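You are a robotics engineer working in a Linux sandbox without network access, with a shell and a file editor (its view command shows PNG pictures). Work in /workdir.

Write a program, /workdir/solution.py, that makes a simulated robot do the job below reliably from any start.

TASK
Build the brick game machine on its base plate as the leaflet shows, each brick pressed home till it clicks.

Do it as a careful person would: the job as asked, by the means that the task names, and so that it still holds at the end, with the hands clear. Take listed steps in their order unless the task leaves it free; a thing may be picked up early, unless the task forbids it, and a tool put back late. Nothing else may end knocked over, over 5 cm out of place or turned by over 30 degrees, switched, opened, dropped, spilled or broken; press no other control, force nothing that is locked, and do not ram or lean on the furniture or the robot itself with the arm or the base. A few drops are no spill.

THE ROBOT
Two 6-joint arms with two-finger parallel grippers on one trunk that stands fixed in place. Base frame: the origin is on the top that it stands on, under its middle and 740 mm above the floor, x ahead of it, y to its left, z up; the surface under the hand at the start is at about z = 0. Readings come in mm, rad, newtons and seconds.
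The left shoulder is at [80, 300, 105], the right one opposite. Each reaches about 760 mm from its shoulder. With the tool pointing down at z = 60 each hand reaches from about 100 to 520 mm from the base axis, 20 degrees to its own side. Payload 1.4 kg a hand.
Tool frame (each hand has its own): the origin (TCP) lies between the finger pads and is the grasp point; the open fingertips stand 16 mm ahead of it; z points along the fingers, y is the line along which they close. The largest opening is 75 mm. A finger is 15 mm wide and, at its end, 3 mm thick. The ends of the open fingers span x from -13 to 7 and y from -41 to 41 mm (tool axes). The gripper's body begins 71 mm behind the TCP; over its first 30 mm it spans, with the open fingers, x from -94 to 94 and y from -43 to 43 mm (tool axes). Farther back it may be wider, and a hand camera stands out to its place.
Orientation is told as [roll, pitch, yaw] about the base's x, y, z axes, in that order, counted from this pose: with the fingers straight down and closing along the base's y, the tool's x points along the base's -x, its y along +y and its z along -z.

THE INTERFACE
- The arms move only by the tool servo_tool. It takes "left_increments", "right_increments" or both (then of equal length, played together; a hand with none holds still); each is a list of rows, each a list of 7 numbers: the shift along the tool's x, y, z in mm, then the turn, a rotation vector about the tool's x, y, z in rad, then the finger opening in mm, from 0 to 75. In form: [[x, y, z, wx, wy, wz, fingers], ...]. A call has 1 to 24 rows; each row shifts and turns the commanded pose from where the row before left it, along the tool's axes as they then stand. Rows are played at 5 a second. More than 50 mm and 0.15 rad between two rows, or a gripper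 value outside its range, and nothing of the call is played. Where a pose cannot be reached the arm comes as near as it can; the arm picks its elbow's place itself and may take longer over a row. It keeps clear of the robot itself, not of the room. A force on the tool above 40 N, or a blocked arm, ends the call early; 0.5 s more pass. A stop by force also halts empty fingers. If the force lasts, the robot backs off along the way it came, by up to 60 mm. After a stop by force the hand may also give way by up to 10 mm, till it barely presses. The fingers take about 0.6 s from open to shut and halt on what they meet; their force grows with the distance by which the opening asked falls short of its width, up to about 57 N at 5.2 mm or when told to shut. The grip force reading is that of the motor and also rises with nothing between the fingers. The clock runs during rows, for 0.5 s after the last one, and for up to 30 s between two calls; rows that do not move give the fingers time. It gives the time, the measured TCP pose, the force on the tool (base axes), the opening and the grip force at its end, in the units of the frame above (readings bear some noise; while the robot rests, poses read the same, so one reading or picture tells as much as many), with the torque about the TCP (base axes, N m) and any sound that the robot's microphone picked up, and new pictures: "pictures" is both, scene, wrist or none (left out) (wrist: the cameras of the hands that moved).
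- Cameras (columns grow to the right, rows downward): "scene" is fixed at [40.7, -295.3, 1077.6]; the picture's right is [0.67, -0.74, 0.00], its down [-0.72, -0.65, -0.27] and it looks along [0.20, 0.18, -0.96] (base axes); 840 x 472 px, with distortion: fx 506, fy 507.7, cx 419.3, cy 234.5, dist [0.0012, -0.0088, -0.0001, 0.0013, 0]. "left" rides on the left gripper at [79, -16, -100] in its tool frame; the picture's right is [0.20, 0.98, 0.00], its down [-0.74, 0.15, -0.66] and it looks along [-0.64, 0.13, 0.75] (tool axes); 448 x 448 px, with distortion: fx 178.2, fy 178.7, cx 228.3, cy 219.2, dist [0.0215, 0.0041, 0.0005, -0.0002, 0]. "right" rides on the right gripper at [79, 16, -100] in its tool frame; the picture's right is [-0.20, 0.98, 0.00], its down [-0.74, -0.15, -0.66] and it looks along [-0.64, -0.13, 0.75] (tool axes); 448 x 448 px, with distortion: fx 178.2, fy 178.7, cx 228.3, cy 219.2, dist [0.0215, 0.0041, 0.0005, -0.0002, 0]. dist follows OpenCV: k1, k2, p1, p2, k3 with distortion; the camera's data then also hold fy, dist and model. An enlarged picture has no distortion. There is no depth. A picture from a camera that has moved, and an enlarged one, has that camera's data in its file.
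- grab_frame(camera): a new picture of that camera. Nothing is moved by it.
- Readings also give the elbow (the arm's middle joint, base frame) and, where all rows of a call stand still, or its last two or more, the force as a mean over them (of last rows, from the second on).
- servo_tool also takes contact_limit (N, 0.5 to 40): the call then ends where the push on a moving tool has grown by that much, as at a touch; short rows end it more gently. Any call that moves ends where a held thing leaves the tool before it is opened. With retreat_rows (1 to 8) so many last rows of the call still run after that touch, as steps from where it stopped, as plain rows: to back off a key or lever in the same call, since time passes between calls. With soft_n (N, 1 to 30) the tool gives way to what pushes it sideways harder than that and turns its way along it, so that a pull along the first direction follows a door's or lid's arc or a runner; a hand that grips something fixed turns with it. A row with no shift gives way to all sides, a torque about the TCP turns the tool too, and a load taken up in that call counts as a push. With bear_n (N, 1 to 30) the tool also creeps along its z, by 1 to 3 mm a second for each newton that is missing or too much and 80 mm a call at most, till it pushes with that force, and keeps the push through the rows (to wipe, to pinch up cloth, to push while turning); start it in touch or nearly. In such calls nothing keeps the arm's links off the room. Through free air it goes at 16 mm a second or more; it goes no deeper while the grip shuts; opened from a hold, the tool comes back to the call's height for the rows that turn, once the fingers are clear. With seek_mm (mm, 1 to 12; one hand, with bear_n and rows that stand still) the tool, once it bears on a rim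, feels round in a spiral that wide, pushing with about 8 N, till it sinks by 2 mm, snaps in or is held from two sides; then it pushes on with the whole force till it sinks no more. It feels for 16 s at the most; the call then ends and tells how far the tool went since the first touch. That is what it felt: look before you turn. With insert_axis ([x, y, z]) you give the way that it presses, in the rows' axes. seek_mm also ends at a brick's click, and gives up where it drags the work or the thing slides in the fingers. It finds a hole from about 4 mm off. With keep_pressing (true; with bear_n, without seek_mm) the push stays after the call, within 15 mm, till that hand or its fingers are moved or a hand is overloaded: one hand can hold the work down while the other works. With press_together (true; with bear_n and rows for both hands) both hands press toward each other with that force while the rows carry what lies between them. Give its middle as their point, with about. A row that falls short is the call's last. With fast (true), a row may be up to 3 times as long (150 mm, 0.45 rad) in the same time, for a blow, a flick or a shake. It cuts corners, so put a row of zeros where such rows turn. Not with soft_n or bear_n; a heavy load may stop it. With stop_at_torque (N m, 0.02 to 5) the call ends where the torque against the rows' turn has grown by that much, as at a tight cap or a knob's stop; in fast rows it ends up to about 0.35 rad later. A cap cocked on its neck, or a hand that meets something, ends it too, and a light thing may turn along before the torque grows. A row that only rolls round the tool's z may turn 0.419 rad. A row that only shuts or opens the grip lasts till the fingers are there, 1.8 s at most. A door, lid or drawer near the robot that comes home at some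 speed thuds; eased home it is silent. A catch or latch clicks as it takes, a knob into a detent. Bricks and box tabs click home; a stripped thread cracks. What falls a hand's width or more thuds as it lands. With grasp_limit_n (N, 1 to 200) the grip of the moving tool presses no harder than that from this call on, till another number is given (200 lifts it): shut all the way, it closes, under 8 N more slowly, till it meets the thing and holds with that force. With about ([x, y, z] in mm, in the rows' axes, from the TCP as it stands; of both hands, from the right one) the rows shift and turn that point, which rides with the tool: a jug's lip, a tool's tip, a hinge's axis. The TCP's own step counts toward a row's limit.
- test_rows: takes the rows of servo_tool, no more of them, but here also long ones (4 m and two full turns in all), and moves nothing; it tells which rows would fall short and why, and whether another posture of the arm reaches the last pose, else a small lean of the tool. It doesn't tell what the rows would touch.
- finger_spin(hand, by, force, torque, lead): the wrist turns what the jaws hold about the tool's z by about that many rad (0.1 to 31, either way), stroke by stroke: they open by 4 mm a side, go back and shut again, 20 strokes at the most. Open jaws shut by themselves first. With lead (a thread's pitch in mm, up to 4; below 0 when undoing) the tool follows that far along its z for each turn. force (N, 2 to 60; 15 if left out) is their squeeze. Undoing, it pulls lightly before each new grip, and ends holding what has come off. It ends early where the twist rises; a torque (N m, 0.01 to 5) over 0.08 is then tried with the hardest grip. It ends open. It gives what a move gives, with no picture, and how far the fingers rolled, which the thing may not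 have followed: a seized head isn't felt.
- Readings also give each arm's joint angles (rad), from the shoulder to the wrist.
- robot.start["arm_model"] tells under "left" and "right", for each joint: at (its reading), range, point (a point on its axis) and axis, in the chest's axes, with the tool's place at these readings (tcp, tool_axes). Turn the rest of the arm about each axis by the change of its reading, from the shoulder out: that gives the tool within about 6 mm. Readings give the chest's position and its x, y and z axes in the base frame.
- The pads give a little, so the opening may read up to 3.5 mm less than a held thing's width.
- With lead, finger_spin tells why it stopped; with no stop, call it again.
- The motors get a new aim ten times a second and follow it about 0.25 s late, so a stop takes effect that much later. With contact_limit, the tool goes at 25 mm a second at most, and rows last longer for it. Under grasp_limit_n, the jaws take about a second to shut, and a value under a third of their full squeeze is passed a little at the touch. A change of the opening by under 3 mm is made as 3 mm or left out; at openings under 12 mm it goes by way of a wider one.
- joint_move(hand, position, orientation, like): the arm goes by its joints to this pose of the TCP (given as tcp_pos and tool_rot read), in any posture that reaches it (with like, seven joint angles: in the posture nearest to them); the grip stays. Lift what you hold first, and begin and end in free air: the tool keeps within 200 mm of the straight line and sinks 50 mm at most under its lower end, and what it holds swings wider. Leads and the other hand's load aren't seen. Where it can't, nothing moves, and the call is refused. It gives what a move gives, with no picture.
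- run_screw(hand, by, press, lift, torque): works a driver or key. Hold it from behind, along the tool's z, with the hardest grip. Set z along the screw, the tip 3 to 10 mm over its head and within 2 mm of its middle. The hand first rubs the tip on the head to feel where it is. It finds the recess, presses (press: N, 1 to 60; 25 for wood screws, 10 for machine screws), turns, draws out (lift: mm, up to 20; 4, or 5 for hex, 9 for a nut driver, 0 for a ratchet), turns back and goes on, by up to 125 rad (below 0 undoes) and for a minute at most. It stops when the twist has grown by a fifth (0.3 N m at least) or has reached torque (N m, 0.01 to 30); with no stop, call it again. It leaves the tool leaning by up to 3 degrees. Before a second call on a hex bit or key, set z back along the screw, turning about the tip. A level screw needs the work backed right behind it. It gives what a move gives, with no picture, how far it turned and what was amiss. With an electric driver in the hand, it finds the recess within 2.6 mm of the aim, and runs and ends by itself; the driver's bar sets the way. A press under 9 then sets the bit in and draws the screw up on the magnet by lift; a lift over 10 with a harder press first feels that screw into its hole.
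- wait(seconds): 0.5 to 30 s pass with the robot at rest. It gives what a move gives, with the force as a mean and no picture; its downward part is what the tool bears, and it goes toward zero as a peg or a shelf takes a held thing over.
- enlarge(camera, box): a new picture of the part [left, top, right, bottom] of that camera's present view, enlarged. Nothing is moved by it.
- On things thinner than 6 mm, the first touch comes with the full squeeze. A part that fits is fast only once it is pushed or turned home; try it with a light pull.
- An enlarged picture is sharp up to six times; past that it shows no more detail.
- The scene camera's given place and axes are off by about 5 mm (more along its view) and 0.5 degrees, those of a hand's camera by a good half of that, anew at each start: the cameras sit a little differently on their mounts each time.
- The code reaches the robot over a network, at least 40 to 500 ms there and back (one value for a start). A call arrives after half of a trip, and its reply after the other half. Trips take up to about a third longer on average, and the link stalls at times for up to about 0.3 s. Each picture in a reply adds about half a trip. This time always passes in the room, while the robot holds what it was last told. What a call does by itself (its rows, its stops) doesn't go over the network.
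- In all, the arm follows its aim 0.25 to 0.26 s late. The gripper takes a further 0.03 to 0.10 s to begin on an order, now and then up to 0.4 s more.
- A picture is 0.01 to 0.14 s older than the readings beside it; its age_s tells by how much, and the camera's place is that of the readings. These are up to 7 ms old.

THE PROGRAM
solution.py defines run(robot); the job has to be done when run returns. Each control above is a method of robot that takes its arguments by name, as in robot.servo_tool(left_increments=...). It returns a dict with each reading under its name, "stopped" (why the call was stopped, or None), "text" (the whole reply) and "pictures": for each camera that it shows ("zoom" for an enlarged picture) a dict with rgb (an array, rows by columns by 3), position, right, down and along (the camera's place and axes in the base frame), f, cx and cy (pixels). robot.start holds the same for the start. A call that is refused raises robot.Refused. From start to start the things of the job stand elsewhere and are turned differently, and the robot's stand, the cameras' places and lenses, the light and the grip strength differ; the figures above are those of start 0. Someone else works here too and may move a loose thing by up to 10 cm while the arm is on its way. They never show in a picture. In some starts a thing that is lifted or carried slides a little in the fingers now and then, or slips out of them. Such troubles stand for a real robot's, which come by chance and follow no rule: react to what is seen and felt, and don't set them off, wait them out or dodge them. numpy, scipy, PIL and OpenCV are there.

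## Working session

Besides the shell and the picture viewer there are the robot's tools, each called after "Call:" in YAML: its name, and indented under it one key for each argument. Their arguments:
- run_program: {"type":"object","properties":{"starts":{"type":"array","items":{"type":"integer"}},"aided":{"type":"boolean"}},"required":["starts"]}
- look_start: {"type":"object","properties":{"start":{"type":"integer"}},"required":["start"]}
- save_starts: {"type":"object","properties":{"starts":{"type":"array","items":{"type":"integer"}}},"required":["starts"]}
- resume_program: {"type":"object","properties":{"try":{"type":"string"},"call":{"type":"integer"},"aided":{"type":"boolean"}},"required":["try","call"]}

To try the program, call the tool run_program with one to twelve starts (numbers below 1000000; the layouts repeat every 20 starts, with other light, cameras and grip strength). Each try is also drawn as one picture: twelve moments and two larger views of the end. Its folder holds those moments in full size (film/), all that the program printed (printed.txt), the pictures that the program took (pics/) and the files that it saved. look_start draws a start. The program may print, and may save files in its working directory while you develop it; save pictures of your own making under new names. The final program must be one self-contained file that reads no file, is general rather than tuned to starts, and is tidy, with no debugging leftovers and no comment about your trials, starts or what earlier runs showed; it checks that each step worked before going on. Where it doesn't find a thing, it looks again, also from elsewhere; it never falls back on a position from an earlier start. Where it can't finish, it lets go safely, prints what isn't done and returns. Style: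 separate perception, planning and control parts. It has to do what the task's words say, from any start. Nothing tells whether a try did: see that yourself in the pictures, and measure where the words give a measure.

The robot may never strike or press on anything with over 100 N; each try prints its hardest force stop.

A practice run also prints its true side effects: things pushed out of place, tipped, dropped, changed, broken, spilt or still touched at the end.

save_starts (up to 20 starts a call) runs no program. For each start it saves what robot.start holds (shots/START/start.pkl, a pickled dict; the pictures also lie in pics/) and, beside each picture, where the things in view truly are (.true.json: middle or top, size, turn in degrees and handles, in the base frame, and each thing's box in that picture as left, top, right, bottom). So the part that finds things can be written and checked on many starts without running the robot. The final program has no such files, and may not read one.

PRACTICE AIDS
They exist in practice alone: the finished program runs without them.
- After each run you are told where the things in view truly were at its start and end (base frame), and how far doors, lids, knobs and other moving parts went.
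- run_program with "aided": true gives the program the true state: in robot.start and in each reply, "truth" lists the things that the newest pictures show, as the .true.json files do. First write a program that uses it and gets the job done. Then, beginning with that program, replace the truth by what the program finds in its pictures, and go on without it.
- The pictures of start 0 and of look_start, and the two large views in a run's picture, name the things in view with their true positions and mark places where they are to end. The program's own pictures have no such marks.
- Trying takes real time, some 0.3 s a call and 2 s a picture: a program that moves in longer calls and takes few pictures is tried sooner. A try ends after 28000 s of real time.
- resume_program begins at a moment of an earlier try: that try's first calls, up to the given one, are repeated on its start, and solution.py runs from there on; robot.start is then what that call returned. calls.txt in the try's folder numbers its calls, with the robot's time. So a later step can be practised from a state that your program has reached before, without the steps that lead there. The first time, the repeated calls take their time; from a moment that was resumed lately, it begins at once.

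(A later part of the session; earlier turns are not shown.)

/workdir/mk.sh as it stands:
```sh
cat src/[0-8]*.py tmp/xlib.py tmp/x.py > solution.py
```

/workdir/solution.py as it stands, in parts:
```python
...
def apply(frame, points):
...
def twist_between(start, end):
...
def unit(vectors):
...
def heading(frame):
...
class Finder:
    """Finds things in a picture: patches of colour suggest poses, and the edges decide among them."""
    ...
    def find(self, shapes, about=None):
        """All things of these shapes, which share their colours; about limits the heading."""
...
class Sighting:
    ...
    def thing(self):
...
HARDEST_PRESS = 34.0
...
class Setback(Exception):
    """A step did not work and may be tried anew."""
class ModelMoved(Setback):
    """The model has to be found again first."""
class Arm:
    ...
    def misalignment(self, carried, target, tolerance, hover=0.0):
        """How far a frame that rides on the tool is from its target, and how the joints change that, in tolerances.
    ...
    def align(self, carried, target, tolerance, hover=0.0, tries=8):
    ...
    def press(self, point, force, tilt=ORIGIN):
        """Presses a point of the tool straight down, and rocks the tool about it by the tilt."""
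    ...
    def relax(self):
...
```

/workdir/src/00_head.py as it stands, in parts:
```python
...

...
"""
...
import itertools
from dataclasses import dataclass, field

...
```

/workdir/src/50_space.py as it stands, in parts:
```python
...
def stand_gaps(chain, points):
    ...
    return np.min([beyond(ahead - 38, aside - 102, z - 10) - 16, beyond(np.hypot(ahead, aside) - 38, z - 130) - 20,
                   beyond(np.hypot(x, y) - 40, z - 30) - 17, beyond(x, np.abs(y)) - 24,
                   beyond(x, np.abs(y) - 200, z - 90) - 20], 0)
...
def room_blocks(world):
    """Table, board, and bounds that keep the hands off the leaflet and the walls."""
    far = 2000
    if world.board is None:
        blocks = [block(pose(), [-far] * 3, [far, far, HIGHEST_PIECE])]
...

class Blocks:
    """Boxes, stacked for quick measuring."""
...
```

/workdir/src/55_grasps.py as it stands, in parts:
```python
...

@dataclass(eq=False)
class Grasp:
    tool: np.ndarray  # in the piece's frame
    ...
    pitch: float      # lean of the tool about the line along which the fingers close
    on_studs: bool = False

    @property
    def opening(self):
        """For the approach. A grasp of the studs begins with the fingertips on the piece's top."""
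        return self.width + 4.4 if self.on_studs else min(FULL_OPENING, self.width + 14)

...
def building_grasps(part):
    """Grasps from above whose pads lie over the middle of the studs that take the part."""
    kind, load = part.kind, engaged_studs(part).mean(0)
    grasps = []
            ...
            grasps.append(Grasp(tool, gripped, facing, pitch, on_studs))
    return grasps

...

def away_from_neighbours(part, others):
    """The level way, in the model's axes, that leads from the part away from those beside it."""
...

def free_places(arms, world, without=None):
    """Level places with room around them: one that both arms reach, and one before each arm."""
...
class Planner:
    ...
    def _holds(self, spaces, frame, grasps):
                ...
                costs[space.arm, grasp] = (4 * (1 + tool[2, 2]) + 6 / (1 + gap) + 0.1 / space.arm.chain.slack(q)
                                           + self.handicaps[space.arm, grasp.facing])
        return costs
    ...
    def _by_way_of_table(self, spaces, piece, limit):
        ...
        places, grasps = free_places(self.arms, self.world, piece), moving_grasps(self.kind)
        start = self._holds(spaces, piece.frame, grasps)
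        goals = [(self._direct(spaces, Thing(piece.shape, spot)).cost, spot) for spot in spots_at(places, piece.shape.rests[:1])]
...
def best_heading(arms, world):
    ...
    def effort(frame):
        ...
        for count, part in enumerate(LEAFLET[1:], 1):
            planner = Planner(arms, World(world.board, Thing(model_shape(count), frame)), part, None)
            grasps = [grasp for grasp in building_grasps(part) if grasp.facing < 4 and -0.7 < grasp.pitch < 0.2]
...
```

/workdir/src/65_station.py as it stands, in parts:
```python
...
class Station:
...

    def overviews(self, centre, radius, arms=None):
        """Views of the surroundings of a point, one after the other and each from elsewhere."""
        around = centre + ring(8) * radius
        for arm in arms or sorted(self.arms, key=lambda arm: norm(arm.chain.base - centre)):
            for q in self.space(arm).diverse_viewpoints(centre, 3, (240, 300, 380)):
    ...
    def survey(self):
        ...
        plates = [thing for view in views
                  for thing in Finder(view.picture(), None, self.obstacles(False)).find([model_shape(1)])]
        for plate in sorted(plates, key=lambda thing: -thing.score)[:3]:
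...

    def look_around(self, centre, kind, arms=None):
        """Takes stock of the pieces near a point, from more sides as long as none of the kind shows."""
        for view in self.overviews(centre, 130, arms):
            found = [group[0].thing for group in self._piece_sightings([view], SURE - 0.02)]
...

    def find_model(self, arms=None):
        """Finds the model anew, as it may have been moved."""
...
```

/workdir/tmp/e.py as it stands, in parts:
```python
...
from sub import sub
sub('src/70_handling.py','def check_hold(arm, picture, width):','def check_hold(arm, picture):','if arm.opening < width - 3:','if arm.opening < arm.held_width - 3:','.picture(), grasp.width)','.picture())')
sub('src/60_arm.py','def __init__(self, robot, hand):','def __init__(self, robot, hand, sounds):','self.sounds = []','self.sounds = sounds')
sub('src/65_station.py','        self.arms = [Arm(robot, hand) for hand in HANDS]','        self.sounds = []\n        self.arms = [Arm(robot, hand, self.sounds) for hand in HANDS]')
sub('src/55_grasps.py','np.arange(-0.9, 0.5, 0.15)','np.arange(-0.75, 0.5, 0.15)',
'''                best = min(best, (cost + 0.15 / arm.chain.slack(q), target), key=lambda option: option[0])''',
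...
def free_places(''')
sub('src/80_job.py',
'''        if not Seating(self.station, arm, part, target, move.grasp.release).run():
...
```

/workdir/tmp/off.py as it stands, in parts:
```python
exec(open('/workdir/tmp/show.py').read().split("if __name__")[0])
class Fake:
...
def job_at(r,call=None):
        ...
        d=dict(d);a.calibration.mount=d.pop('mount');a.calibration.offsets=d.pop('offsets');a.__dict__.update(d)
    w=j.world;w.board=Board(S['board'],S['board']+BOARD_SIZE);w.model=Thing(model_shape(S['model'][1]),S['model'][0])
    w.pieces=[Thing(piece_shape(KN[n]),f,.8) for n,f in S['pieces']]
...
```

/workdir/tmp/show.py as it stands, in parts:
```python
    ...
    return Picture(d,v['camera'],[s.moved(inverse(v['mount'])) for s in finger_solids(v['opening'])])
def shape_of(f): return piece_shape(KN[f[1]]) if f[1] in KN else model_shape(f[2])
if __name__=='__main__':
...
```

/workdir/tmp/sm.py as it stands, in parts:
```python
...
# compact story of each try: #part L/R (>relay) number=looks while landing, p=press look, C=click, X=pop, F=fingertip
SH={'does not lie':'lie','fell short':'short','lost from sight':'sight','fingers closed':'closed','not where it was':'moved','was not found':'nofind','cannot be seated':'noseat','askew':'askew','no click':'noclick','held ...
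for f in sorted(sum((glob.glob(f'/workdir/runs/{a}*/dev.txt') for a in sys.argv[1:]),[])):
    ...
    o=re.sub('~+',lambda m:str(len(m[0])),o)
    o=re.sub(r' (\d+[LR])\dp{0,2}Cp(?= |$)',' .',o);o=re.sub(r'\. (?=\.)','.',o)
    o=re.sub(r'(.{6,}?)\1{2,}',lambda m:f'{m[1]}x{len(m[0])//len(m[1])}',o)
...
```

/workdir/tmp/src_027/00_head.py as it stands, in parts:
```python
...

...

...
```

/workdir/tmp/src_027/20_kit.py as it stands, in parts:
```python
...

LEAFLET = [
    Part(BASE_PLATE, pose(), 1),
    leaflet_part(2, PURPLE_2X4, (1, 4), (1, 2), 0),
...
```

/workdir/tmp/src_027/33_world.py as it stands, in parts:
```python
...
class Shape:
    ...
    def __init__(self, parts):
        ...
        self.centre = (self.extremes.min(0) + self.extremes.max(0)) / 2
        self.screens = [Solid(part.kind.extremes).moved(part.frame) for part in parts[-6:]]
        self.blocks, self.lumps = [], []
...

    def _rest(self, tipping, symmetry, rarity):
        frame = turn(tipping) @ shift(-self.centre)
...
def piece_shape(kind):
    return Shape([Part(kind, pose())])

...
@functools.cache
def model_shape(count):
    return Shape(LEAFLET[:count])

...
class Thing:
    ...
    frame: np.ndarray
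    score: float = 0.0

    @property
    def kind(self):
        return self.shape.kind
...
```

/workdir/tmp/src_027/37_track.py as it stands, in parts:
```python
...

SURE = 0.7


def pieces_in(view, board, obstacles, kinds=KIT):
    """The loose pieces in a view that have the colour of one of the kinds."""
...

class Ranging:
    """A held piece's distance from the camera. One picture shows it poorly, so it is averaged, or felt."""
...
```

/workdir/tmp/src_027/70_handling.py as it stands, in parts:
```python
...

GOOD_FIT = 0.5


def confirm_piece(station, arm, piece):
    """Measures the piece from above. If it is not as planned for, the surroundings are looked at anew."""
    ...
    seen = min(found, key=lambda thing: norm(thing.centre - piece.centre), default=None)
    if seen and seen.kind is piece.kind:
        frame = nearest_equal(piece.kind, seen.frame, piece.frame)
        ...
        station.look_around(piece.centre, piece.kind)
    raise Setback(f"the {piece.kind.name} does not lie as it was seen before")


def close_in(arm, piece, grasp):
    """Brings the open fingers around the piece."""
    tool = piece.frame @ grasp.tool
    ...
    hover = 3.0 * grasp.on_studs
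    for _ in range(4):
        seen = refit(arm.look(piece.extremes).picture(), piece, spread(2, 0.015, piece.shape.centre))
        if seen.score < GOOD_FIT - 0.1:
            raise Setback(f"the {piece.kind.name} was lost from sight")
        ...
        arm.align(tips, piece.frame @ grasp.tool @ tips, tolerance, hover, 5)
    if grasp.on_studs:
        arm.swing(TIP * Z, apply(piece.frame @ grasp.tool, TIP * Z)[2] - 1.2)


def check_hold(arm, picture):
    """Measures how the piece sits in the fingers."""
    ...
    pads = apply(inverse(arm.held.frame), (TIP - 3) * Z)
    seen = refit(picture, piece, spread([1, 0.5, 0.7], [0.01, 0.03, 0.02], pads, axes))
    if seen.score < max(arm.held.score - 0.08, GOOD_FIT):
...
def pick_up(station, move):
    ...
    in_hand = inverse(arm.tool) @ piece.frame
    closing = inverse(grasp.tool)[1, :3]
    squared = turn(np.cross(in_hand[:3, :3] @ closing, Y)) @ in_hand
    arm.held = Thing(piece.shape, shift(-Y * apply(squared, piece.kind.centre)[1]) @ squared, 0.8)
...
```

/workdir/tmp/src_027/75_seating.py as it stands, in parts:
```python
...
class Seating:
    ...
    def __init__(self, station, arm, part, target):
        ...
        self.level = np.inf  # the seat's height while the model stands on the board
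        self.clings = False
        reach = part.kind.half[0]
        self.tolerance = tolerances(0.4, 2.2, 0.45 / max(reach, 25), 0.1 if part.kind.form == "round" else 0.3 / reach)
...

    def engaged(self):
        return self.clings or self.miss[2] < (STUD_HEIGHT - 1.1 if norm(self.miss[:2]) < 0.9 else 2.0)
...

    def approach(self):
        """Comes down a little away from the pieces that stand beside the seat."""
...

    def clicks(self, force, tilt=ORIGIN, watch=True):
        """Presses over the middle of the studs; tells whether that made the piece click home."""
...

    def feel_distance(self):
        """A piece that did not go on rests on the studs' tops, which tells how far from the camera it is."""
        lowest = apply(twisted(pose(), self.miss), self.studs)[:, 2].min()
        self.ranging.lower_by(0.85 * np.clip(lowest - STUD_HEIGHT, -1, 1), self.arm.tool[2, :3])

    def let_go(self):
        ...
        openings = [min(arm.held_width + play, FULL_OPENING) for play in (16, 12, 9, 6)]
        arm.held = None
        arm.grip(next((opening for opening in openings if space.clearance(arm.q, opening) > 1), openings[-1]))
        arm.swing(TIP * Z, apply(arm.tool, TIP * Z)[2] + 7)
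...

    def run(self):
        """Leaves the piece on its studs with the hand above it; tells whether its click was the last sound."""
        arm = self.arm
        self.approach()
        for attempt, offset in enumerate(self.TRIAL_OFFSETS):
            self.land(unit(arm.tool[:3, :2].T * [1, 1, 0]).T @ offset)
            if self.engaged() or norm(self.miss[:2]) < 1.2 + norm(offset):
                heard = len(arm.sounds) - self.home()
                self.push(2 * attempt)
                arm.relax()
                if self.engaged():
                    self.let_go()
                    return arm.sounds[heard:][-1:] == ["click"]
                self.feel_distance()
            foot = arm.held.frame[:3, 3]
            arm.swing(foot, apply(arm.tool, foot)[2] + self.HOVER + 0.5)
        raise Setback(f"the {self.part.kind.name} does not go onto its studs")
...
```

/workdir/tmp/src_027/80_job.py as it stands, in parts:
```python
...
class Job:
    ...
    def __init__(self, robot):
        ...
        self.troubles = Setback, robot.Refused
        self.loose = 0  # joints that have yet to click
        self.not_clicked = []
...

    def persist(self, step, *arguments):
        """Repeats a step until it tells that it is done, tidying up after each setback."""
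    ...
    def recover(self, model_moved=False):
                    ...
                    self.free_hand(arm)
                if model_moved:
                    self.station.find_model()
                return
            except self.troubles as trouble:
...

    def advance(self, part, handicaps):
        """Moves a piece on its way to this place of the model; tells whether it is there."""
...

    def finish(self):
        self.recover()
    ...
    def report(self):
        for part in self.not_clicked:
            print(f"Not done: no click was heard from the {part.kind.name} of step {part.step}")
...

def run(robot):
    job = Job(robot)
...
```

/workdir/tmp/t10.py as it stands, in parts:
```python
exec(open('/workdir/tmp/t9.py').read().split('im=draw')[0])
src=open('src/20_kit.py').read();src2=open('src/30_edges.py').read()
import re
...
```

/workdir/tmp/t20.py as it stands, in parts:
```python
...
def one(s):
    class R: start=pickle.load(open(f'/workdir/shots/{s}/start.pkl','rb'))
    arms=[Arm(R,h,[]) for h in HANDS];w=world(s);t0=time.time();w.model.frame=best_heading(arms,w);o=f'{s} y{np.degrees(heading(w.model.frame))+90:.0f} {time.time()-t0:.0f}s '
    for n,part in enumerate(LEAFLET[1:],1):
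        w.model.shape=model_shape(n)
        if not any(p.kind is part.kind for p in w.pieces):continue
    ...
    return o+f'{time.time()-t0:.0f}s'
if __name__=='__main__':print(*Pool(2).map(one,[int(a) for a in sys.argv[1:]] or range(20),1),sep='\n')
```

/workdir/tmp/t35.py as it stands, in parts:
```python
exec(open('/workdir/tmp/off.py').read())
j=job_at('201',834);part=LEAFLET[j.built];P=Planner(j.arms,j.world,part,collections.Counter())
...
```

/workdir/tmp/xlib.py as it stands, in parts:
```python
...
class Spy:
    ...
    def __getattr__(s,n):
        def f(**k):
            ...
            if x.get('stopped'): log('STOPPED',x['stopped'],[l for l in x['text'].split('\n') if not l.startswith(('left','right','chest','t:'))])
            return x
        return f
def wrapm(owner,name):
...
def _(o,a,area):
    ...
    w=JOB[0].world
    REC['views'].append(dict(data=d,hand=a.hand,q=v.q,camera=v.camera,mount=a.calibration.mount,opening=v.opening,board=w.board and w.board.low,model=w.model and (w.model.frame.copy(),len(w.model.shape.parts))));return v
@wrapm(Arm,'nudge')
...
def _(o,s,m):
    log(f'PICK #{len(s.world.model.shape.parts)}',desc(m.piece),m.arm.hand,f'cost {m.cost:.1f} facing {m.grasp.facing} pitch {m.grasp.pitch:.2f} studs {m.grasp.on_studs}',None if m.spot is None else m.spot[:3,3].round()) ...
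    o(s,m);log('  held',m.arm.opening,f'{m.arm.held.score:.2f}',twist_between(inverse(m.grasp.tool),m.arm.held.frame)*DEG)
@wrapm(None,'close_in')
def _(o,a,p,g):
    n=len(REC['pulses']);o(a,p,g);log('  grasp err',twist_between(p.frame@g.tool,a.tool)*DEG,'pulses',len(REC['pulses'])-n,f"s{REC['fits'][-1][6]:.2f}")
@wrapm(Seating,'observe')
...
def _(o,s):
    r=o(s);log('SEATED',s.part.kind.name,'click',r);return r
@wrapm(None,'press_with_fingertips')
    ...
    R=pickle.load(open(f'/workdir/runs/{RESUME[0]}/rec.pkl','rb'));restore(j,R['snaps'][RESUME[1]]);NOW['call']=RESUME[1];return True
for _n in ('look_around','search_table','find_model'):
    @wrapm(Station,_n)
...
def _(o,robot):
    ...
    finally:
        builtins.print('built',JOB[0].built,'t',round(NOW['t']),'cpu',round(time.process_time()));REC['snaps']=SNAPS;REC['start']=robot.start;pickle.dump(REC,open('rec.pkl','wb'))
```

```bash
cd /workdir && python3 - <<'EOF'
exec(open('tmp/sub.py').read())
sub('src/55_grasps.py',
('    kind, load = part.kind, engaged','    return grasps'),'''    kind, middle = part.kind, engaged_studs(part).mean(0)
    loads = [middle, -middle] if norm(middle) > 1 else [middle]
    grasps = []
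    for (facing, yaw, width), pitch, load in itertools.product(facings(kind), np.arange(-0.75, 0.5, 0.15), loads):
        holds = [(width, 5, 8.5, False) if kind.height == BRICK_HEIGHT else (width, 2, 1.5, False)]
        if len(kind.studs) == 2 and facing % 2 and abs(pitch) < 0.35:
            holds.append((PITCH + 2 * STUD_RADIUS, 1.5, kind.height + 0.6, True))
        for gripped, pad, lowest, on_studs in holds:
            tool = tool_pose(load, yaw, pitch)
            tool = tool @ shift([-0.5, -load @ tool[:3, 1], pad - TIP])
            tool[2, 3] += lowest - tip_corners(tool)[:, 2].min()
            grasps.append(Grasp(tool, gripped, facing, pitch, on_studs))
''')
EOF
cat > tmp/t36.py <<'EOF'
exec(open('/workdir/tmp/t20.py').read().split("def one")[0]);KN={k.name:k for k in KIT}
exec(open('/workdir/tmp/off.py').read().split('\n',1)[1])
def rec(r): return pickle.load(open(sorted(glob.glob(f'/workdir/runs/027_start{r}/rec.pkl'))[-1],'rb'))
def case(s,xy):
    if s>100: j=job_at(str(s));arms,w=j.arms,j.world
    else:
        class R: start=pickle.load(open(f'/workdir/shots/{s}/start.pkl','rb'))
        arms=[Arm(R,h,[]) for h in HANDS];w=world(s)
    return arms,w,min(w.pieces,key=lambda p:norm(p.centre[:2]-xy))
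CASES=((10,(539,191)),(14,(150,-291)),(16,(154,-437)),(205,(179,297)),(200,(200,-288)),(4,(135,-310)))
if __name__=='__main__':
  for s,xy in CASES:
    arms,w,p=case(s,xy);print(s,desc(p),'board',w.board.low,'near',[desc(t) for t in w.things if t is not p and norm(t.centre-p.centre)<75])
    for a in arms:
        sp=Space(a,arms,w,[t for t in w.things if t is not p],2.)
        for dy in (0,-.3,.3):
          f=shift(p.centre)@turn(Z*dy)@shift(-p.centre)@p.frame;res=[]
          for g in moving_grasps(p.kind):
            T=f@g.tool
            if T[2,2]>-.3 or abs(T[2,1])>.6: continue
            q=a.calibration.solve(T);q2=a.calibration.solve(shift(42*Z)@T)
            if min(a.chain.slack(q),a.chain.slack(q2))<.0: continue
            res.append((round(min(sp.clearance(a.calibration.solve(shift(3*Z)@T),g.opening),sp.clearance(q,g.opening)+3),1),round(sp.own_clearance(q,g.opening)),round(sp.clearance(q2,g.opening)),round(min(a.chain.slack(q),a.chain.slack(q2)),2),g.facing,round(T[2,2],2),round(T[2,1],2)))
          if res: print('  ',a.hand,dy,str(sorted(res)[-3:]).replace('np.float64','').replace('(','').replace('))',' |').replace(')',''))
EOF
python3 tmp/t36.py
```

```text
10 purple 2x4 brick [539. 191.  18.] y-44 t11 s0.00 board [ 220. -516.] near []
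   left 0 [-18.5, 182, -9, 0.16, 3, -0.92, -0.14 |, -17.6, 188, -8, 0.18, 3, -0.84, -0.14 |, -16.4, 196, -7, 0.2, 3, -0.73, -0.14 |]
   left -0.3 [-17.8, 211, -8, 0.73, 0, -0.61, -0.13 |, -11.7, 222, 3, 0.58, 0, -0.47, -0.13 |, -5.6, 213, 4, 0.76, 1, -0.6, 0.14 |]
   left 0.3 [-20.7, 189, 5, 0.84, 0, -0.47, -0.13 |, -11.0, 206, -1, 1.15, 0, -0.74, -0.13 |, -1.6, 203, 13, 1.04, 0, -0.61, -0.13 |]
   right 0 [-21.9, 207, -2, 0.56, 1, -0.46, 0.14 |, -20.7, 203, -11, 0.03, 1, -0.6, 0.14 |]
   right -0.3 [-21.9, 208, 7, 0.55, 1, -0.46, 0.14 |, -5.6, 203, 4, 0.05, 1, -0.6, 0.14 |]
   right 0.3 [-23.9, 210, -14, 0.38, 1, -0.46, 0.14 |]
14 white 1x2 plate [ 150. -291.    5.] y11 t0 s0.00 board [ 229. -662.] near ['purple 1x2 brick [ 218. -268.    8.] y104 t90 s0.00']
   left 0 [-21.8, -22, -16, 0.85, 3, -0.64, 0.0 |, -21.8, -19, -12, 1.13, 3, -0.5, 0.0 |, -21.3, -21, -20, 0.49, 3, -0.77, 0.0 |]
   left -0.3 [-22.6, -23, -15, 0.44, 3, -0.77, 0.0 |, -21.8, -10, -3, 1.08, 3, -0.5, 0.0 |, -16.3, -19, -9, 0.81, 3, -0.64, 0.0 |]
   left 0.3 [-23.4, -23, -23, 0.4, 3, -0.77, 0.0 |, -23.4, -23, -23, 0.78, 3, -0.64, 0.0 |, -23.4, -23, -23, 1.05, 3, -0.5, 0.0 |]
   right 0 [-5.1, 2, 2, 0.22, 3, -0.77, 0.0 |, -4.5, -5, -5, 0.23, 3, -0.87, 0.0 |, -1.2, -1, 2, 0.19, 0, -0.87, 0.0 |]
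   right -0.3 [-5.1, -2, 7, 0.21, 1, -0.77, 0.0 |, 2.2, 2, 2, 0.23, 1, -0.87, 0.0 |, 3.8, 6, 9, 0.19, 0, -0.87, 0.0 |]
   right 0.3 [-5.0, -5, -2, 0.2, 0, -0.87, 0.0 |, 3.9, 4, 4, 0.23, 3, -0.94, 0.0 |, 5.6, 10, 10, 0.22, 3, -0.87, 0.0 |]
16 purple 1x4 brick [ 154. -437.    8.] y78 t90 s0.00 board [ 166. -454.] near []
   right 0 [-6.3, 23, -6, 0.49, 3, -0.94, 0.0 |, -2.7, 24, -3, 0.4, 3, -0.87, 0.0 |, 1.2, 7, 1, 0.33, 3, -0.77, 0.0 |]
   right -0.3 [-17.1, -19, -18, 0.16, 3, -0.64, 0.0 |, -17.1, -17, -17, 0.24, 3, -0.77, 0.0 |, -15.6, -16, -16, 0.35, 3, -0.87, 0.0 |]
   right 0.3 [3.8, 30, 4, 0.43, 3, -0.94, 0.0 |, 4.8, 33, 5, 0.46, 3, -0.98, 0.0 |, 6.7, 38, 8, 0.27, 3, -0.94, 0.0 |]
205 white 1x2 plate [179. 297.  13.] y58 t24 s0.80 board [ 187.5 -316.5] near []
   left 0 [-0.9, -2, 6, 0.32, 0, -0.95, -0.31 |, 3.7, 2, 17, 0.28, 0, -0.92, -0.31 |, 8.1, 12, 19, 0.22, 0, -0.87, -0.31 |]
   left -0.3 [-4.5, -5, -1, 0.15, 3, -0.82, 0.26 |, -3.2, -6, 6, 0.25, 0, -0.92, -0.31 |, 4.1, 4, 10, 0.19, 0, -0.87, -0.31 |]
   left 0.3 [1.1, 20, 21, 0.2, 0, -0.79, -0.31 |, 1.7, 6, 10, 0.16, 3, -0.9, 0.26 |, 8.1, 9, 10, 0.25, 0, -0.87, -0.31 |]
   right 0 [-34.8, 40, 4, 0.12, 1, -0.46, -0.26 |, -34.2, -32, -32, 0.79, 0, -0.39, -0.31 |, -32.0, -32, -32, 0.6, 0, -0.53, -0.31 |]
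   right -0.3 [-34.8, 25, 4, 0.76, 1, -0.46, -0.26 |, -9.0, 16, 15, 0.62, 1, -0.6, -0.26 |, -6.9, -7, -10, 0.38, 1, -0.72, -0.26 |]
   right 0.3 [-34.3, -26, -19, 1.12, 0, -0.39, -0.31 |, -30.3, -30, -19, 0.51, 0, -0.66, -0.31 |, -29.5, -32, -21, 0.87, 0, -0.53, -0.31 |]
200 purple 1x2 brick [ 193. -285.    8.] y-95 t90 s0.80 board [ 217.5 -613.5] near []
   left -0.3 [-43.3, -39, -32, 0.46, 1, -0.34, 0.01 |, -37.0, -39, -32, 0.26, 1, -0.5, 0.01 |]
   right 0 [2.7, 40, 38, 0.15, 1, -0.87, 0.01 |, 7.4, 10, 23, 0.35, 1, -0.98, 0.01 |, 10.8, 31, 33, 0.23, 1, -0.94, 0.01 |]
   right -0.3 [4.4, 4, 4, 0.32, 1, -0.87, 0.01 |, 5.0, 5, 11, 0.47, 1, -0.98, 0.01 |, 7.4, 43, 45, 0.24, 1, -0.94, 0.01 |]
   right 0.3 [2.7, 35, 32, 0.15, 1, -0.87, 0.01 |, 3.4, 3, 15, 0.34, 1, -0.98, 0.01 |, 8.5, 25, 27, 0.23, 1, -0.94, 0.01 |]
4 purple 1x2 brick [ 135. -310.   12.] y59 t0 s0.00 board [ 208. -605.] near []
   left 0 [-41.4, 6, -8, 0.74, 2, -0.34, 0.0 |, -17.6, -17, -21, 0.34, 2, -0.64, 0.0 |, -16.2, -7, 2, 0.68, 2, -0.5, 0.0 |]
   left -0.3 [-38.7, -35, -34, 0.74, 3, -0.5, 0.0 |, -35.6, -33, -36, 0.41, 3, -0.64, 0.0 |, -25.1, 5, 4, 0.09, 2, -0.5, 0.0 |]
   left 0.3 [-26.5, -26, -26, 0.13, 2, -0.77, 0.0 |, -23.4, -23, -14, 0.62, 2, -0.64, 0.0 |, -16.2, -16, -9, 0.91, 2, -0.5, 0.0 |]
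   right 0 [-6.2, -6, 0, 0.19, 0, -0.87, 0.0 |, -2.9, -3, 5, 0.18, 3, -0.94, 0.0 |, 2.8, 3, 8, 0.16, 3, -0.87, 0.0 |]
   right -0.3 [-6.4, -8, 1, 0.24, 3, -0.98, 0.0 |, 3.1, 3, 3, 0.16, 3, -0.87, 0.0 |, 3.4, 3, 3, 0.18, 3, -0.94, 0.0 |]
   right 0.3 [-7.7, 4, 4, 0.11, 3, -0.77, 0.0 |, -6.1, -6, -1, 0.15, 3, -0.87, 0.0 |, -4.7, -5, -4, 0.18, 0, -0.77, 0.0 |]
```

```bash
cd /workdir && python3 - <<'EOF'
import cv2,glob,numpy as np
ims=[];seen=set()
for d in sorted(glob.glob('runs/02[347]_start*'),key=lambda d:int(d.split('start')[1])%20):
    s=int(d.split('start')[1])%20
    if s in seen: continue
    seen.add(s);im=cv2.imread(d+'/film.png')[10:190,:320].copy();cv2.putText(im,str(s),(5,30),0,.8,(0,0,255),2);ims.append(im)
while len(ims)%4: ims.append(ims[0]*0)
cv2.imwrite('tmp/a.png',np.vstack([np.hstack(ims[i:i+4]) for i in range(0,len(ims),4)]))
EOF
```

```text
(no output)
```

View /workdir/tmp/a.png

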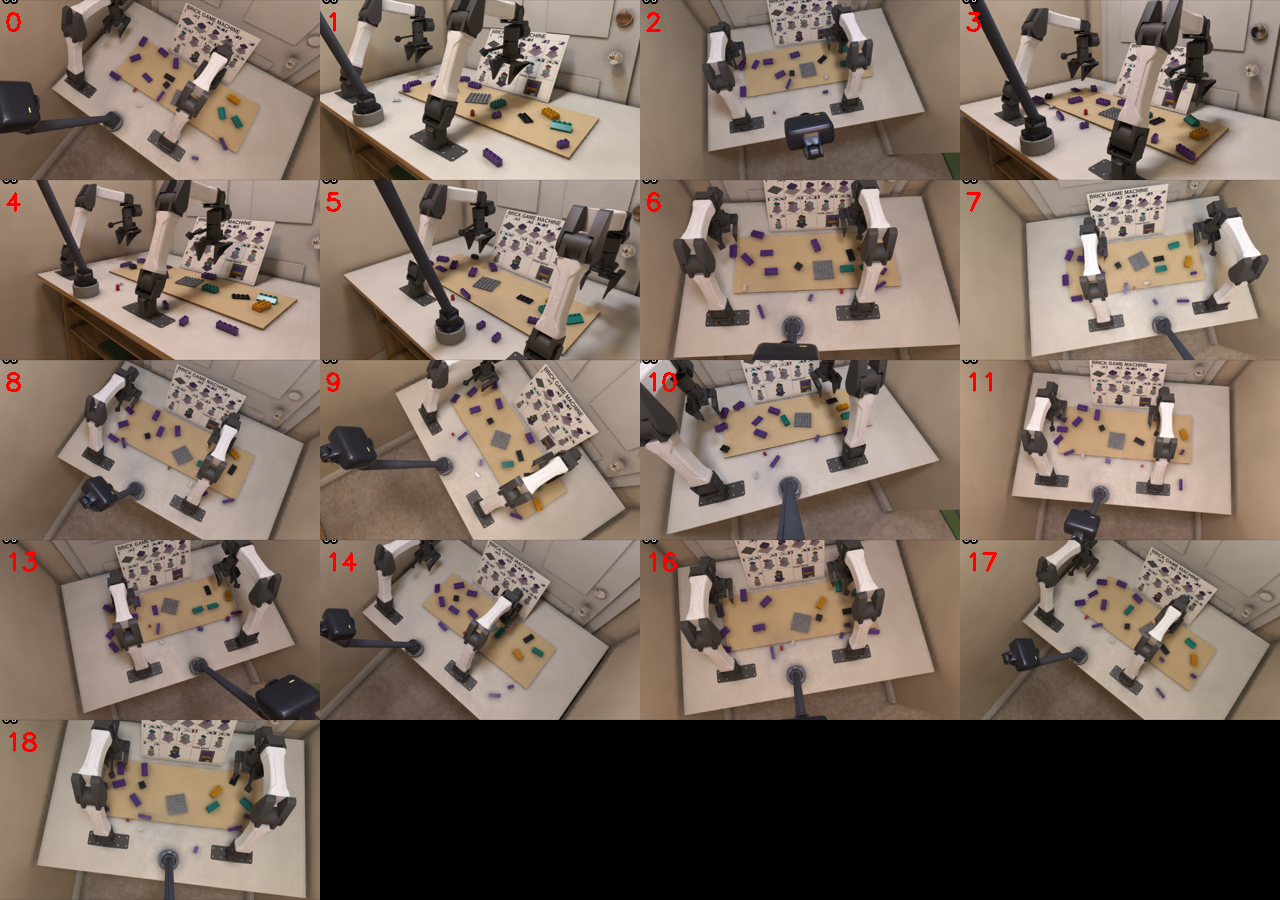

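```bash
cd /workdir && python3 - <<'EOF'
exec(open('tmp/sub.py').read())
sub('src/50_space.py',
('    far = 2000\n','class Blocks'),'''    far, board = 2000, world.board
    if board is None:
        blocks = [block(pose(), [-far] * 3, [far, far, HIGHEST_PIECE])]
        foot, half_width, right, left = [480, 0, 0], far, -LEAST_WIDTH, LEAST_WIDTH
    else:
        blocks = [block(pose(), [-far] * 3, [far, far, 0]), block(pose(), [*board.low, -far], [*board.high, BOARD_HEIGHT])]
        foot, half_width = [board.high[0] + 30, (board.low[1] + board.high[1]) / 2, 0], 235
        right, left = min(board.low[1] - 140, -LEAST_WIDTH), max(board.high[1] + 140, LEAST_WIDTH)
    leaflet = block(shift(foot) @ turn(0.25 * Y), [0, -half_width, 0], [far, half_width, far])
    return blocks + [leaflet, block(pose(), [foot[0] + 130, -far, 0], [far] * 3),
                     block(pose(), [-far, left, 0], [far] * 3), block(pose(), [-far] * 3, [far, right, far])]


''',
'beyond(x, np.abs(y)) - 24','beyond(x + 0.1 * z, np.abs(y)) - 30')
sub('src/55_grasps.py',
'''    on_studs: bool = False

''','''    on_studs: bool = False
    skew: float = 0.0  # how far the closing fingers will turn the piece

''',
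'min(FULL_OPENING, self.width + 14)','min(FULL_OPENING, self.width + 14 + 22 * abs(self.skew))',
'''def away_from_neighbours''','''def skewed(grasps, piece):
    """For a piece in a tight place: the narrow grasps, turned a little about the vertical."""
    middle = shift(piece.kind.centre)
    return [replace(grasp, tool=middle @ turn(skew * piece.frame[2, :3]) @ inverse(middle) @ grasp.tool, skew=skew)
            for grasp in grasps for skew in (-0.35, -0.18, 0.18, 0.35) if grasp.width < 40]


def away_from_neighbours''',
'''                                           + self.handicaps[space.arm, grasp.facing])''','''                                           + 8 * abs(grasp.skew) + self.handicaps[space.arm, grasp.facing])''',
'start = self._holds(spaces, piece.frame, grasps)','start = self._holds(spaces, piece.frame, grasps + skewed(grasps, piece))')
sub('src/00_head.py','dataclass, field','dataclass, field, replace')
sub('src/70_handling.py',
'''    closing = inverse(grasp.tool)[1, :3]
''','''    closing = grasp.across
''')
EOF
grep -n "closing" src/70_handling.py
```

```text
82:    closing = grasp.across
83:    squared = turn(np.cross(in_hand[:3, :3] @ closing, Y)) @ in_hand
```

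```bash
cd /workdir && python3 - <<'EOF'
exec(open('tmp/sub.py').read())
sub('src/55_grasps.py',
"    skew: float = 0.0  # how far the closing fingers will turn the piece\n\n",'''    skew: tuple = (0, 0, 0)  # the turn that the closing fingers will give the piece

    @property
    def across(self):
        """The piece's axis between the faces that are gripped."""
        return rot(self.skew).T @ self.tool[:3, 1]

''','22 * abs(self.skew)','22 * norm(self.skew)','8 * abs(grasp.skew)','8 * norm(grasp.skew)',
('    return [replace(','def away_from'),'''    return [replace(grasp, tool=middle @ turn(skew) @ inverse(middle) @ grasp.tool, skew=skew)
            for grasp in grasps if grasp.width < 40 for skew in np.outer([-0.35, -0.18, 0.18, 0.35], piece.frame[2, :3])]


''')
sub('src/33_world.py','parts[-6:]','parts[-8:]')
EOF
cat > tmp/t37.py <<'EOF'
exec(open('/workdir/tmp/off.py').read())
import re
from multiprocessing import Pool
def one(r):
    R=rec(r);out=[];seen=set()
    for f in R['fits']:
        if f[1] in KN or f[6]<.5 or f[7] or (f[2],f[0]//3) in seen: continue
        f=max((g for g in R['fits'] if g[0]==f[0]),key=lambda g:g[6])
        seen.add((f[2],f[0]//3));p=picture(R['views'][f[0]]);n=f[2]
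        for k in sorted({n-1,min(n,17),*[i for i in (11,12,13) if i<n]}):
            part=LEAFLET[k];others=Thing(Shape([x for x in LEAFLET[:n] if x is not part]),f[5]);t=Thing(piece_shape(part.kind),f[5]@part.frame)
            I=inverse(p.frame);scr=p.screens+[s.moved(I@f[5]) for s in others.shape.screens]
            F=Fitter(p,t.shape.outline,scr);vis=len(F._layout(I@t.frame)[0])/len(t.shape.outline.visible(I@t.frame))
            fit=F.fit(I@t.frame,spread(.4,.005))
            out.append((r,f[0],n,k,k<n,vis,fit.score,fit.rim_score))
    return out
if __name__=='__main__':
    o=sum(Pool(2).map(one,'201 203 206 207 208 209 217'.split(),1),[])
    for pres in (True,False):
        for k in range(1,18):
            x=[(round(e[6],2),e[7] and round(e[7],2),e[0]) for e in o if e[3]==k and e[4]==pres and e[5]>.35]
            if x: print(pres,k,' '.join(f'{a:.2f}/{b}'+(f'({c})' if (a<.45)==pres else '') for a,b,c in sorted(x,key=lambda e:e[0]*(1 if pres else -1))[:14]).replace('0.','.'))
EOF
python3 tmp/t37.py
```

```text
True 5 .79/.85
True 6 .68/.86
True 7 .83/.93
True 8 .88/.86
True 9 .82/.85
True 10 .11/.1(203) .11/.09(203) .78/.86 .89/.9 .89/.85
True 11 .08/.01(206) .08/.01(217) .08/.02(217) .12/.04(206) .53/.43 .55/.33 .56/.61 .60/.53 .65/.78 .68/.62 .72/.65 .73/.74 .75/.77 .75/.8
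True 12 .23/.01(217) .24/.04(217) .25/.08(206) .26/.05(206) .56/.43 .65/.59 .66/.6 .69/.76 .70/.76 .76/.85 .79/.86 .80/.92 .83/None .84/.91
True 13 .01/.01(206) .01/None(206) .02/.02(217) .02/.01(217) .12/.01(201) .13/.14(201) .17/.11(201) .18/.1(207) .22/.1(207) .23/.05(201) .32/.21(203) .51/.42 .54/.83 .65/.68
True 14 .81/.85
True 16 .87/.85 .89/.93 .90/.89
True 17 .85/.86
False 6 .07/.06
False 7 .05/.03
False 8 .05/.04
False 9 .09/.02
False 10 .16/.15
False 11 .11/.08 .11/.06 .09/.07 .08/.09 .07/.06
False 13 .21/.18 .19/.1 .11/.04 .06/.0
False 14 .09/.02 .08/.04 .08/.06 .07/.03 .06/.02 .06/.02 .05/.03 .05/.01 .05/.02 .05/.02 .04/.02
False 15 .08/.04
False 17 .51/.47(201) .22/.03 .12/.1
```

```bash
cd /workdir && python3 - <<'EOF'
exec(open('tmp/sub.py').read())
sub('src/20_kit.py','LEAFLET = [\n','LEAFLET = (\n',']\nKIT =',')\nKIT =')
sub('src/33_world.py','''def model_shape(count):
    return Shape(LEAFLET[:count])''','''def model_shape(parts):
    return Shape(parts)''','Shape([Part(kind, pose())])','Shape((Part(kind, pose()),))',
'''    score: float = 0.0

''','''    score: float = 0.0
    seen_closely: bool = False

''',
'''    def _rest(self''','''    def plus(self, part):
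        return model_shape(tuple(each for each in LEAFLET if each in self.parts or each is part))

    def minus(self, parts):
        return model_shape(tuple(each for each in self.parts if each not in parts))

    def uncovered(self):
        """The parts on the base plate of which a stud shows."""
        return [part for part in self.parts[1:]
                if norm(apply(part.frame, part.kind.studs)[:, None] - self.outline.studs).min() < 1]

    def _rest(self''')
sub('src/37_track.py','SURE = 0.7\n','SURE = 0.7\nGOOD_FIT = 0.5\nFAIR_FIT = 0.4\n',
'''class Ranging''','''def part_as_seen(picture, model, part):
    """The piece at or near a part's place on the model, or None; and whether it is in place."""
    piece, rest = Thing(piece_shape(part.kind), model.frame @ part.frame), Thing(model.shape.minus([part]), model.frame)
    seen = refit(picture, piece, spread(0.4, 0.005), [rest])
    if seen.score < GOOD_FIT + 0.1:
        perched = refit(picture, Thing(piece.shape, shift(STUD_HEIGHT * Z) @ piece.frame), spread([3, 3, 1], 0.08), [rest])
        if perched.score > max(seen.score + 0.15, GOOD_FIT):
            return perched, False
    return (seen, True) if seen.score > FAIR_FIT else (None, False)


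class Ranging''')
sub('src/55_grasps.py','Thing(model_shape(count), frame)','Thing(model_shape(LEAFLET[:count]), frame)',
('@dataclass(eq=False)\nclass PressingSpot','def free_places'),'''def filled(parts, point):
    return any(part.kind.solid.distance(apply(inverse(part.frame), point)) < 0.5 for part in parts)


def juts_out(part):
    """Whether there is air below the studs that take the part, so that a hard push would pry its bearer off."""
    foot = apply(part.frame, engaged_studs(part)[0])
    return not all(filled(LEAFLET, foot - depth * Z) for depth in np.arange(1, foot[2], PLATE_HEIGHT))


def rising_forces(part):
    """A light touch, then small steps from where the part's studs may go in up to what they can need."""
    count = len(engaged_studs(part))
    most = min(7 + 5 * count, 6 + 3.5 * count if juts_out(part) else HARDEST_PRESS)
    return [3.5, *np.arange(max(2 * count + 1, 5), most - 0.5, 1 + count / 2), most]


@dataclass(eq=False)
class PressingSpot:
    part: Part
    top: np.ndarray  # in the model's frame
    forces: np.ndarray


def pressing_spots(parts):
    """Where fingertips can press the parts home, the newest first and each one's middle before its ends."""
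    for part in parts[:0:-1]:
        studs = engaged_studs(part)
        if juts_out(part):
            groups, forces = studs[:, None], np.arange(3, 10, 1.5)
        else:
            groups = [studs] + [studs[studs[:, 0] * way > 0] for way in (-1, 1)]
            forces = np.arange(4, min(14 + 3.5 * len(studs), HARDEST_PRESS + 1), 5)
        for group in groups:
            top = apply(part.frame, group.mean(0) + (part.kind.height + STUD_HEIGHT) * Z)
            if not filled(parts, top):
                yield PressingSpot(part, top, forces)


''')
sub('src/65_station.py','model_shape(1)','model_shape(LEAFLET[:1])',
('    def find_model',None),'''    def find_model(self):
        """Finds the model anew, as it may have been moved or have lost its last parts."""
        model = self.world.model
        shapes = list(dict.fromkeys(model.shape.minus(model.shape.parts[:0:-1][:count]) for count in (0, 1, 3)))
        for view in self.overviews(model.centre, 150):
            found = Finder(view.picture(), self.world.board, self.obstacles(False)).find(shapes, heading(model.frame))
            best = max(found, key=lambda thing: thing.score, default=None)
            if best and best.score > 0.62:
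                model.frame = best.frame
                return
        raise ModelMoved("the model was not found")

    def inspect_model(self):
        """Checks the uncovered parts. One that no view shows in its place counts as a loose piece again."""
        model = self.world.model
        doubtful, strays, located = model.shape.uncovered(), {}, False
        for view in self.overviews(model.centre, 75) if doubtful else ():
            picture = view.picture()
            seen = refit_model(picture, model, model.shape.centre, True)
            if seen.score < FAIR_FIT:
                continue
            model.frame, located = seen.frame, True
            for part in list(doubtful):
                piece, in_place = part_as_seen(picture, model, part)
                strays[part] = strays.get(part) or piece
                if in_place:
                    doubtful.remove(part)
            if not doubtful:
                break
        if doubtful and not located:
            raise ModelMoved("the model is not where it was")
        model.shape = model.shape.minus(doubtful)
        for part in doubtful:
            print(f"The {part.kind.name} is not in its place")
            if strays[part]:
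                self.world.pieces.append(strays[part])
            else:
                self.look_around(model.frame[:3, 3], part.kind)
''',
'def overviews(self, centre, radius, arms=None)','def overviews(self, centre, radius)','for arm in arms or sorted','for arm in sorted',
'def look_around(self, centre, kind, arms=None)','def look_around(self, centre, kind)','self.overviews(centre, 130, arms)','self.overviews(centre, 130)')
sub('src/70_handling.py','GOOD_FIT = 0.5\n\n\n','',
('    if seen and seen.kind is piece.kind:','    raise Setback(f"the {piece.kind.name} does not lie'),'''    if seen is None or seen.kind is piece.kind and piece.seen_closely and seen.score < piece.score:
        kept = refit(view.picture(), piece, spread(5, 0.06, piece.shape.centre), [station.world.model])
        seen = kept if kept.score > GOOD_FIT + 0.08 else seen
    if seen and seen.kind is piece.kind:
        frame = nearest_equal(piece.kind, seen.frame, piece.frame)
        if norm(seen.centre - piece.centre) < 18 and norm(twist_between(piece.frame, frame)[3:]) < 0.2:
            piece.frame = frame
            return
    station.world.pieces.remove(piece)
    if seen:
        seen.seen_closely = True
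        station.world.renew([seen])
    else:
        station.look_around(piece.centre, piece.kind)
''',
('    for _ in range(4):\n        seen = refit','    if grasp.on_studs:\n        arm.swing'),'''    for leniency in (1.3, 1.3, 1.3, 1.8, 2.5):
        picture = arm.look(piece.extremes).picture()
        seen = refit(picture, piece, spread(2, 0.015, piece.shape.centre), [model])
        if seen.score < GOOD_FIT:
            seen = refit(picture, piece, spread(4, 0.06, piece.shape.centre), [model])
        if seen.score < FAIR_FIT:
            raise Setback(f"the {piece.kind.name} was lost from sight")
        piece.frame = seen.frame
        if within_tolerance(arm.misalignment(tips, piece.frame @ grasp.tool @ tips, tolerance, hover)[0], leniency):
            break
        arm.align(tips, piece.frame @ grasp.tool @ tips, tolerance, hover, 5)
    else:
        raise Setback(f"the fingers did not come into line with the {piece.kind.name}")
''',
'def close_in(arm, piece, grasp)','def close_in(arm, piece, grasp, model)','    close_in(arm, piece, grasp)\n','    close_in(arm, piece, grasp, station.world.model)\n',
'def check_hold(arm, picture)','def check_hold(arm, picture, in_front=())','pads, axes))','pads, axes), in_front)','GOOD_FIT - 0.1','FAIR_FIT')
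sub('src/75_seating.py',
'        self.clings = False\n','        self.sunk = 0.0      # how far the last push took the piece down\n        self.clings = False  # whether the model has risen with the piece\n',
'check_hold(arm, picture)','check_hold(arm, picture, [self.model])',
('    def engaged(self)','    def approach'),'''    def over_studs(self):
        return norm(self.miss[:2]) < 3 and self.miss[2] > -2.5 and norm(self.miss[3:5]) < 0.15

    def engaged(self):
        deep = self.miss[2] < 1.3 or self.sunk > 0.9 and self.miss[2] < STUD_HEIGHT - 1
        return self.over_studs() and (deep or self.clings)

''',
('    def clicks(self','    def feel_distance'),'''    def push(self, patience):
        """Presses harder step by step until there is a sound, or the piece sinks no more or not at all."""
        arm, heard, touch = self.arm, len(self.arm.sounds), None
        enough = 2.5 + 2.4 * len(self.studs) + patience * (0.5 if juts_out(self.part) else 2)
        for force in rising_forces(self.part):
            before = self.miss[2]
            arm.press(apply(arm.held.frame, self.studs.mean(0)), force)
            self.observe()
            touch = self.miss[2] if touch is None else touch
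            self.sunk = touch - self.miss[2]
            stalled = force >= enough and before - self.miss[2] < 0.15 and (self.sunk < 0.4 or self.miss[2] < 0.8)
            if arm.sounds[heard:] or stalled or not self.over_studs() or norm(arm.force) > 33:
                return

''',
'0.85 * np.clip(lowest - STUD_HEIGHT, -1, 1)','0.9 * np.clip(lowest - STUD_HEIGHT, -2, 1)',
('    def run(self)','            foot = arm.held'),'''    def run(self):
        """Leaves the piece on its studs with the hand above it."""
        arm = self.arm
        self.approach()
        for attempt, offset in enumerate(self.TRIAL_OFFSETS):
            self.sunk, heard = 0.0, len(arm.sounds)
            self.land(unit(arm.tool[:3, :2].T * [1, 1, 0]).T @ offset)
            if self.engaged() or norm(self.miss[:2]) < 1.2 + norm(offset):
                self.push(attempt)
                arm.relax()
                if self.engaged() or "click" in arm.sounds[heard:] and self.miss[2] < STUD_HEIGHT / 2:
                    return self.let_go()
                if not self.over_studs():
                    raise ModelMoved("the model gave way")
                self.feel_distance()
''',
'''        arm.held = None
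        arm.grip(next''','''        arm.held, self.model.shape = None, self.model.shape.plus(self.part)
        arm.grip(next''')
sub('src/80_job.py',
('        self.loose = 0  #','    def persist'),'''        self.loose = 0         # parts that have yet to click
        self.newest = None     # the part that was put on last, until it is made fast
        self.unsettled = False  # whether something was heard to pop or fall

    @property
    def missing(self):
        built = self.world.model.shape.parts if self.world.model else ()
        return [part for part in LEAFLET[1:] if part not in built]

''',
'''                if model_moved:
                    self.station.find_model()
''','''                self.station.last_driven = None
                if model_moved:
                    self.station.find_model()
                    self.station.inspect_model()
''',
('    def advance','    def finish'),'''    def advance(self, handicaps):
        """Moves a piece on its way to the next place of the model; tells whether it is there."""
        part = self.missing[0]
        move = Planner(self.arms, self.world, part, handicaps).next_move()
        if move is None:
            self.station.search_table(part.kind)
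            return False
        arm, way = move.arm, (move.arm, move.grasp.facing)
        handicap, handicaps[way] = handicaps[way], 2 * handicaps[way] + 1
        pick_up(self.station, move)
        if move.spot is not None:
            set_down(self.station, arm, [move.spot, *spots_as_held(self.arms, self.world, arm)])
            handicaps[way] = handicap + 0.5
            return False
        _, target = Planner(self.arms, self.world, part, handicaps).seat(arm, inverse(arm.held.frame), move.grasp.release, True)
        if target is None:
            raise Setback(f"the {part.kind.name} cannot be seated as it is held")
        try:
            Seating(self.station, arm, part, target).run()
        except self.troubles:
            if part in self.missing:
                raise
            self.recover()
        self.newest = part
        return True

    def listen(self):
        """Counts in the sounds since the last time. A part that comes loose pops once for each that bears it."""
        sounds = self.station.sounds
        pops = [sound for sound, _ in itertools.groupby(sounds)].count("pop")
        self.loose = max(self.loose + pops - sounds.count("click"), int(sounds[-1:] == ["pop"]))
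        self.unsettled |= any(sound != "click" for sound in sounds)
        sounds.clear()

    def press_home(self, spots, anyway=False):
        """Presses on one spot after the other while a click is still owed."""
        while spots and (self.loose or anyway):
            press_with_fingertips(self.station, spots.pop(0))
            self.listen()
        return True

    def make_fast(self, part):
        """Gets the clicks that are owed. The bearer of a jutting part is pressed down again in any case."""
        clicked, owed = "click" in self.station.sounds, self.loose
        self.loose += 1
        self.listen()
        spots = sorted(pressing_spots(self.world.model.shape.parts),
                       key=lambda spot: (clicked or spot.part is not part, part.step - spot.part.step > 1, juts_out(spot.part)))
        own = [spot for spot in spots if spot.part is part]
        if juts_out(part):
            self.persist(self.press_home, [] if clicked else list(own))
            spots = [spot for spot in spots if clicked or spot not in own]
            self.persist(self.press_home, [spots.pop(0)], True)
        self.persist(self.press_home, spots[:6 if self.loose > owed else 1])

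    def inspect(self):
        count = len(self.missing)
        self.station.inspect_model()
        self.loose, self.unsettled = max(0, self.loose + count - len(self.missing)), False
        return True

    def build(self):
        self.persist(self.prepare)
        for _ in range(2 * len(LEAFLET)):
            owed = self.loose
            self.persist(self.advance, collections.Counter())
            self.make_fast(self.newest)
            print(f"Step {self.newest.step}: the {self.newest.kind.name} is on")
            if self.loose > owed or self.unsettled or not self.missing:
                self.persist(self.inspect)
            if not self.missing:
                return

''',
('        for part in self.not_clicked','def run(robot)'),'''        if self.loose:
            print(f"Not done: {self.loose} of the parts were not heard to click")
        for part in self.missing:
            print(f"Not done: the {part.kind.name} of step {part.step} is not built in")


''')
sub('tmp/xlib.py',
'def _(o,a,p,g):\n    n=len(REC[\'pulses\']);o(a,p,g)','def _(o,a,p,g,m):\n    n=len(REC[\'pulses\']);o(a,p,g,m)',
"r=o(s);log('SEATED',s.part.kind.name,'click',r);return r","r=o(s);log('SEATED',s.part.kind.name);return r",
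"log(f'PICK #{len(s.world.model.shape.parts)}'","log(f'PICK #{LEAFLET.index(JOB[0].missing[0])}'",
"studs {m.grasp.on_studs}'","studs {m.grasp.on_studs} skew {norm(m.grasp.skew):.2f}'",
'j.built','len(w.model.shape.parts)','JOB[0].built','17-len(JOB[0].missing)',"model_shape(S['model'][1])","model_shape(LEAFLET[:S['model'][1]])",
"('look_around','search_table','find_model')","('look_around','search_table','find_model','inspect_model')",
"            return x\n","            if 'out of reach' in x['text']: log('SHORT',[l for l in x['text'].split('\\n') if 'out of reach' in l],[f.name for f in traceback.extract_stack() if f.name not in ('_','f','play')][-3:])\n            return x\n")
sub('tmp/sm.py',"'find_model')","'find_model','inspect_model')",r"\dp{0,2}Cp(?= |$)",r"\dp*Cp(?= |$)","'no click'","'not heard to click'")
sub('tmp/show.py','model_shape(f[2])','model_shape(LEAFLET[:f[2]])')
sub('tmp/off.py',"model_shape(S['model'][1])","model_shape(LEAFLET[:S['model'][1]])")
sub('tmp/t20.py','model_shape(1)','model_shape(LEAFLET[:1])','model_shape(n)','model_shape(LEAFLET[:n])')
EOF
cat > tmp/t38.py <<'EOF'
exec(open('/workdir/tmp/t36.py').read().split("if __name__")[0])
def one(c):
    (s,xy),n=c
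    arms,w,p=case(s,xy)
    if s<100:w.model.frame=best_heading(arms,w)
    w.model.shape=model_shape(LEAFLET[:n]);later={x.kind for x in LEAFLET[n+1:]}
    w.pieces=[t for t in w.pieces if t is p or t.kind in later and t.kind is not p.kind];t0=time.time();o=f'{s} '
    for i in range(4):
        m=Planner(arms,w,LEAFLET[n],collections.Counter()).next_move()
        if m is None:o+='!!';break
        o+=f'{m.arm.hand[0]}{m.cost:.0f}/{norm(m.grasp.skew):.2f} '
        if m.spot is None:break
        m.piece.frame=m.spot
    return o+f'{time.time()-t0:.0f}s'
print(*Pool(2).map(one,list(zip(CASES,(8,12,16,12,6,6))),1),sep='\n')
EOF
python3 tmp/t38.py; sh mk.sh; python3 -m pyflakes solution.py 2>/dev/null | head
```

```text
10 l11/0.00 r3/0.00 16s
14 r16/0.18 r5/0.00 27s
16 r15/0.00 r3/0.00 20s
205 l15/0.00 l5/0.00 21s
200 r23/0.35 r5/0.00 11s
4 r15/0.00 r5/0.00 5s
```

```bash
cd /workdir
cat tmp/x.py
```

```text
LIMIT=2200;RESUME=None;DEVLOOK=False
```

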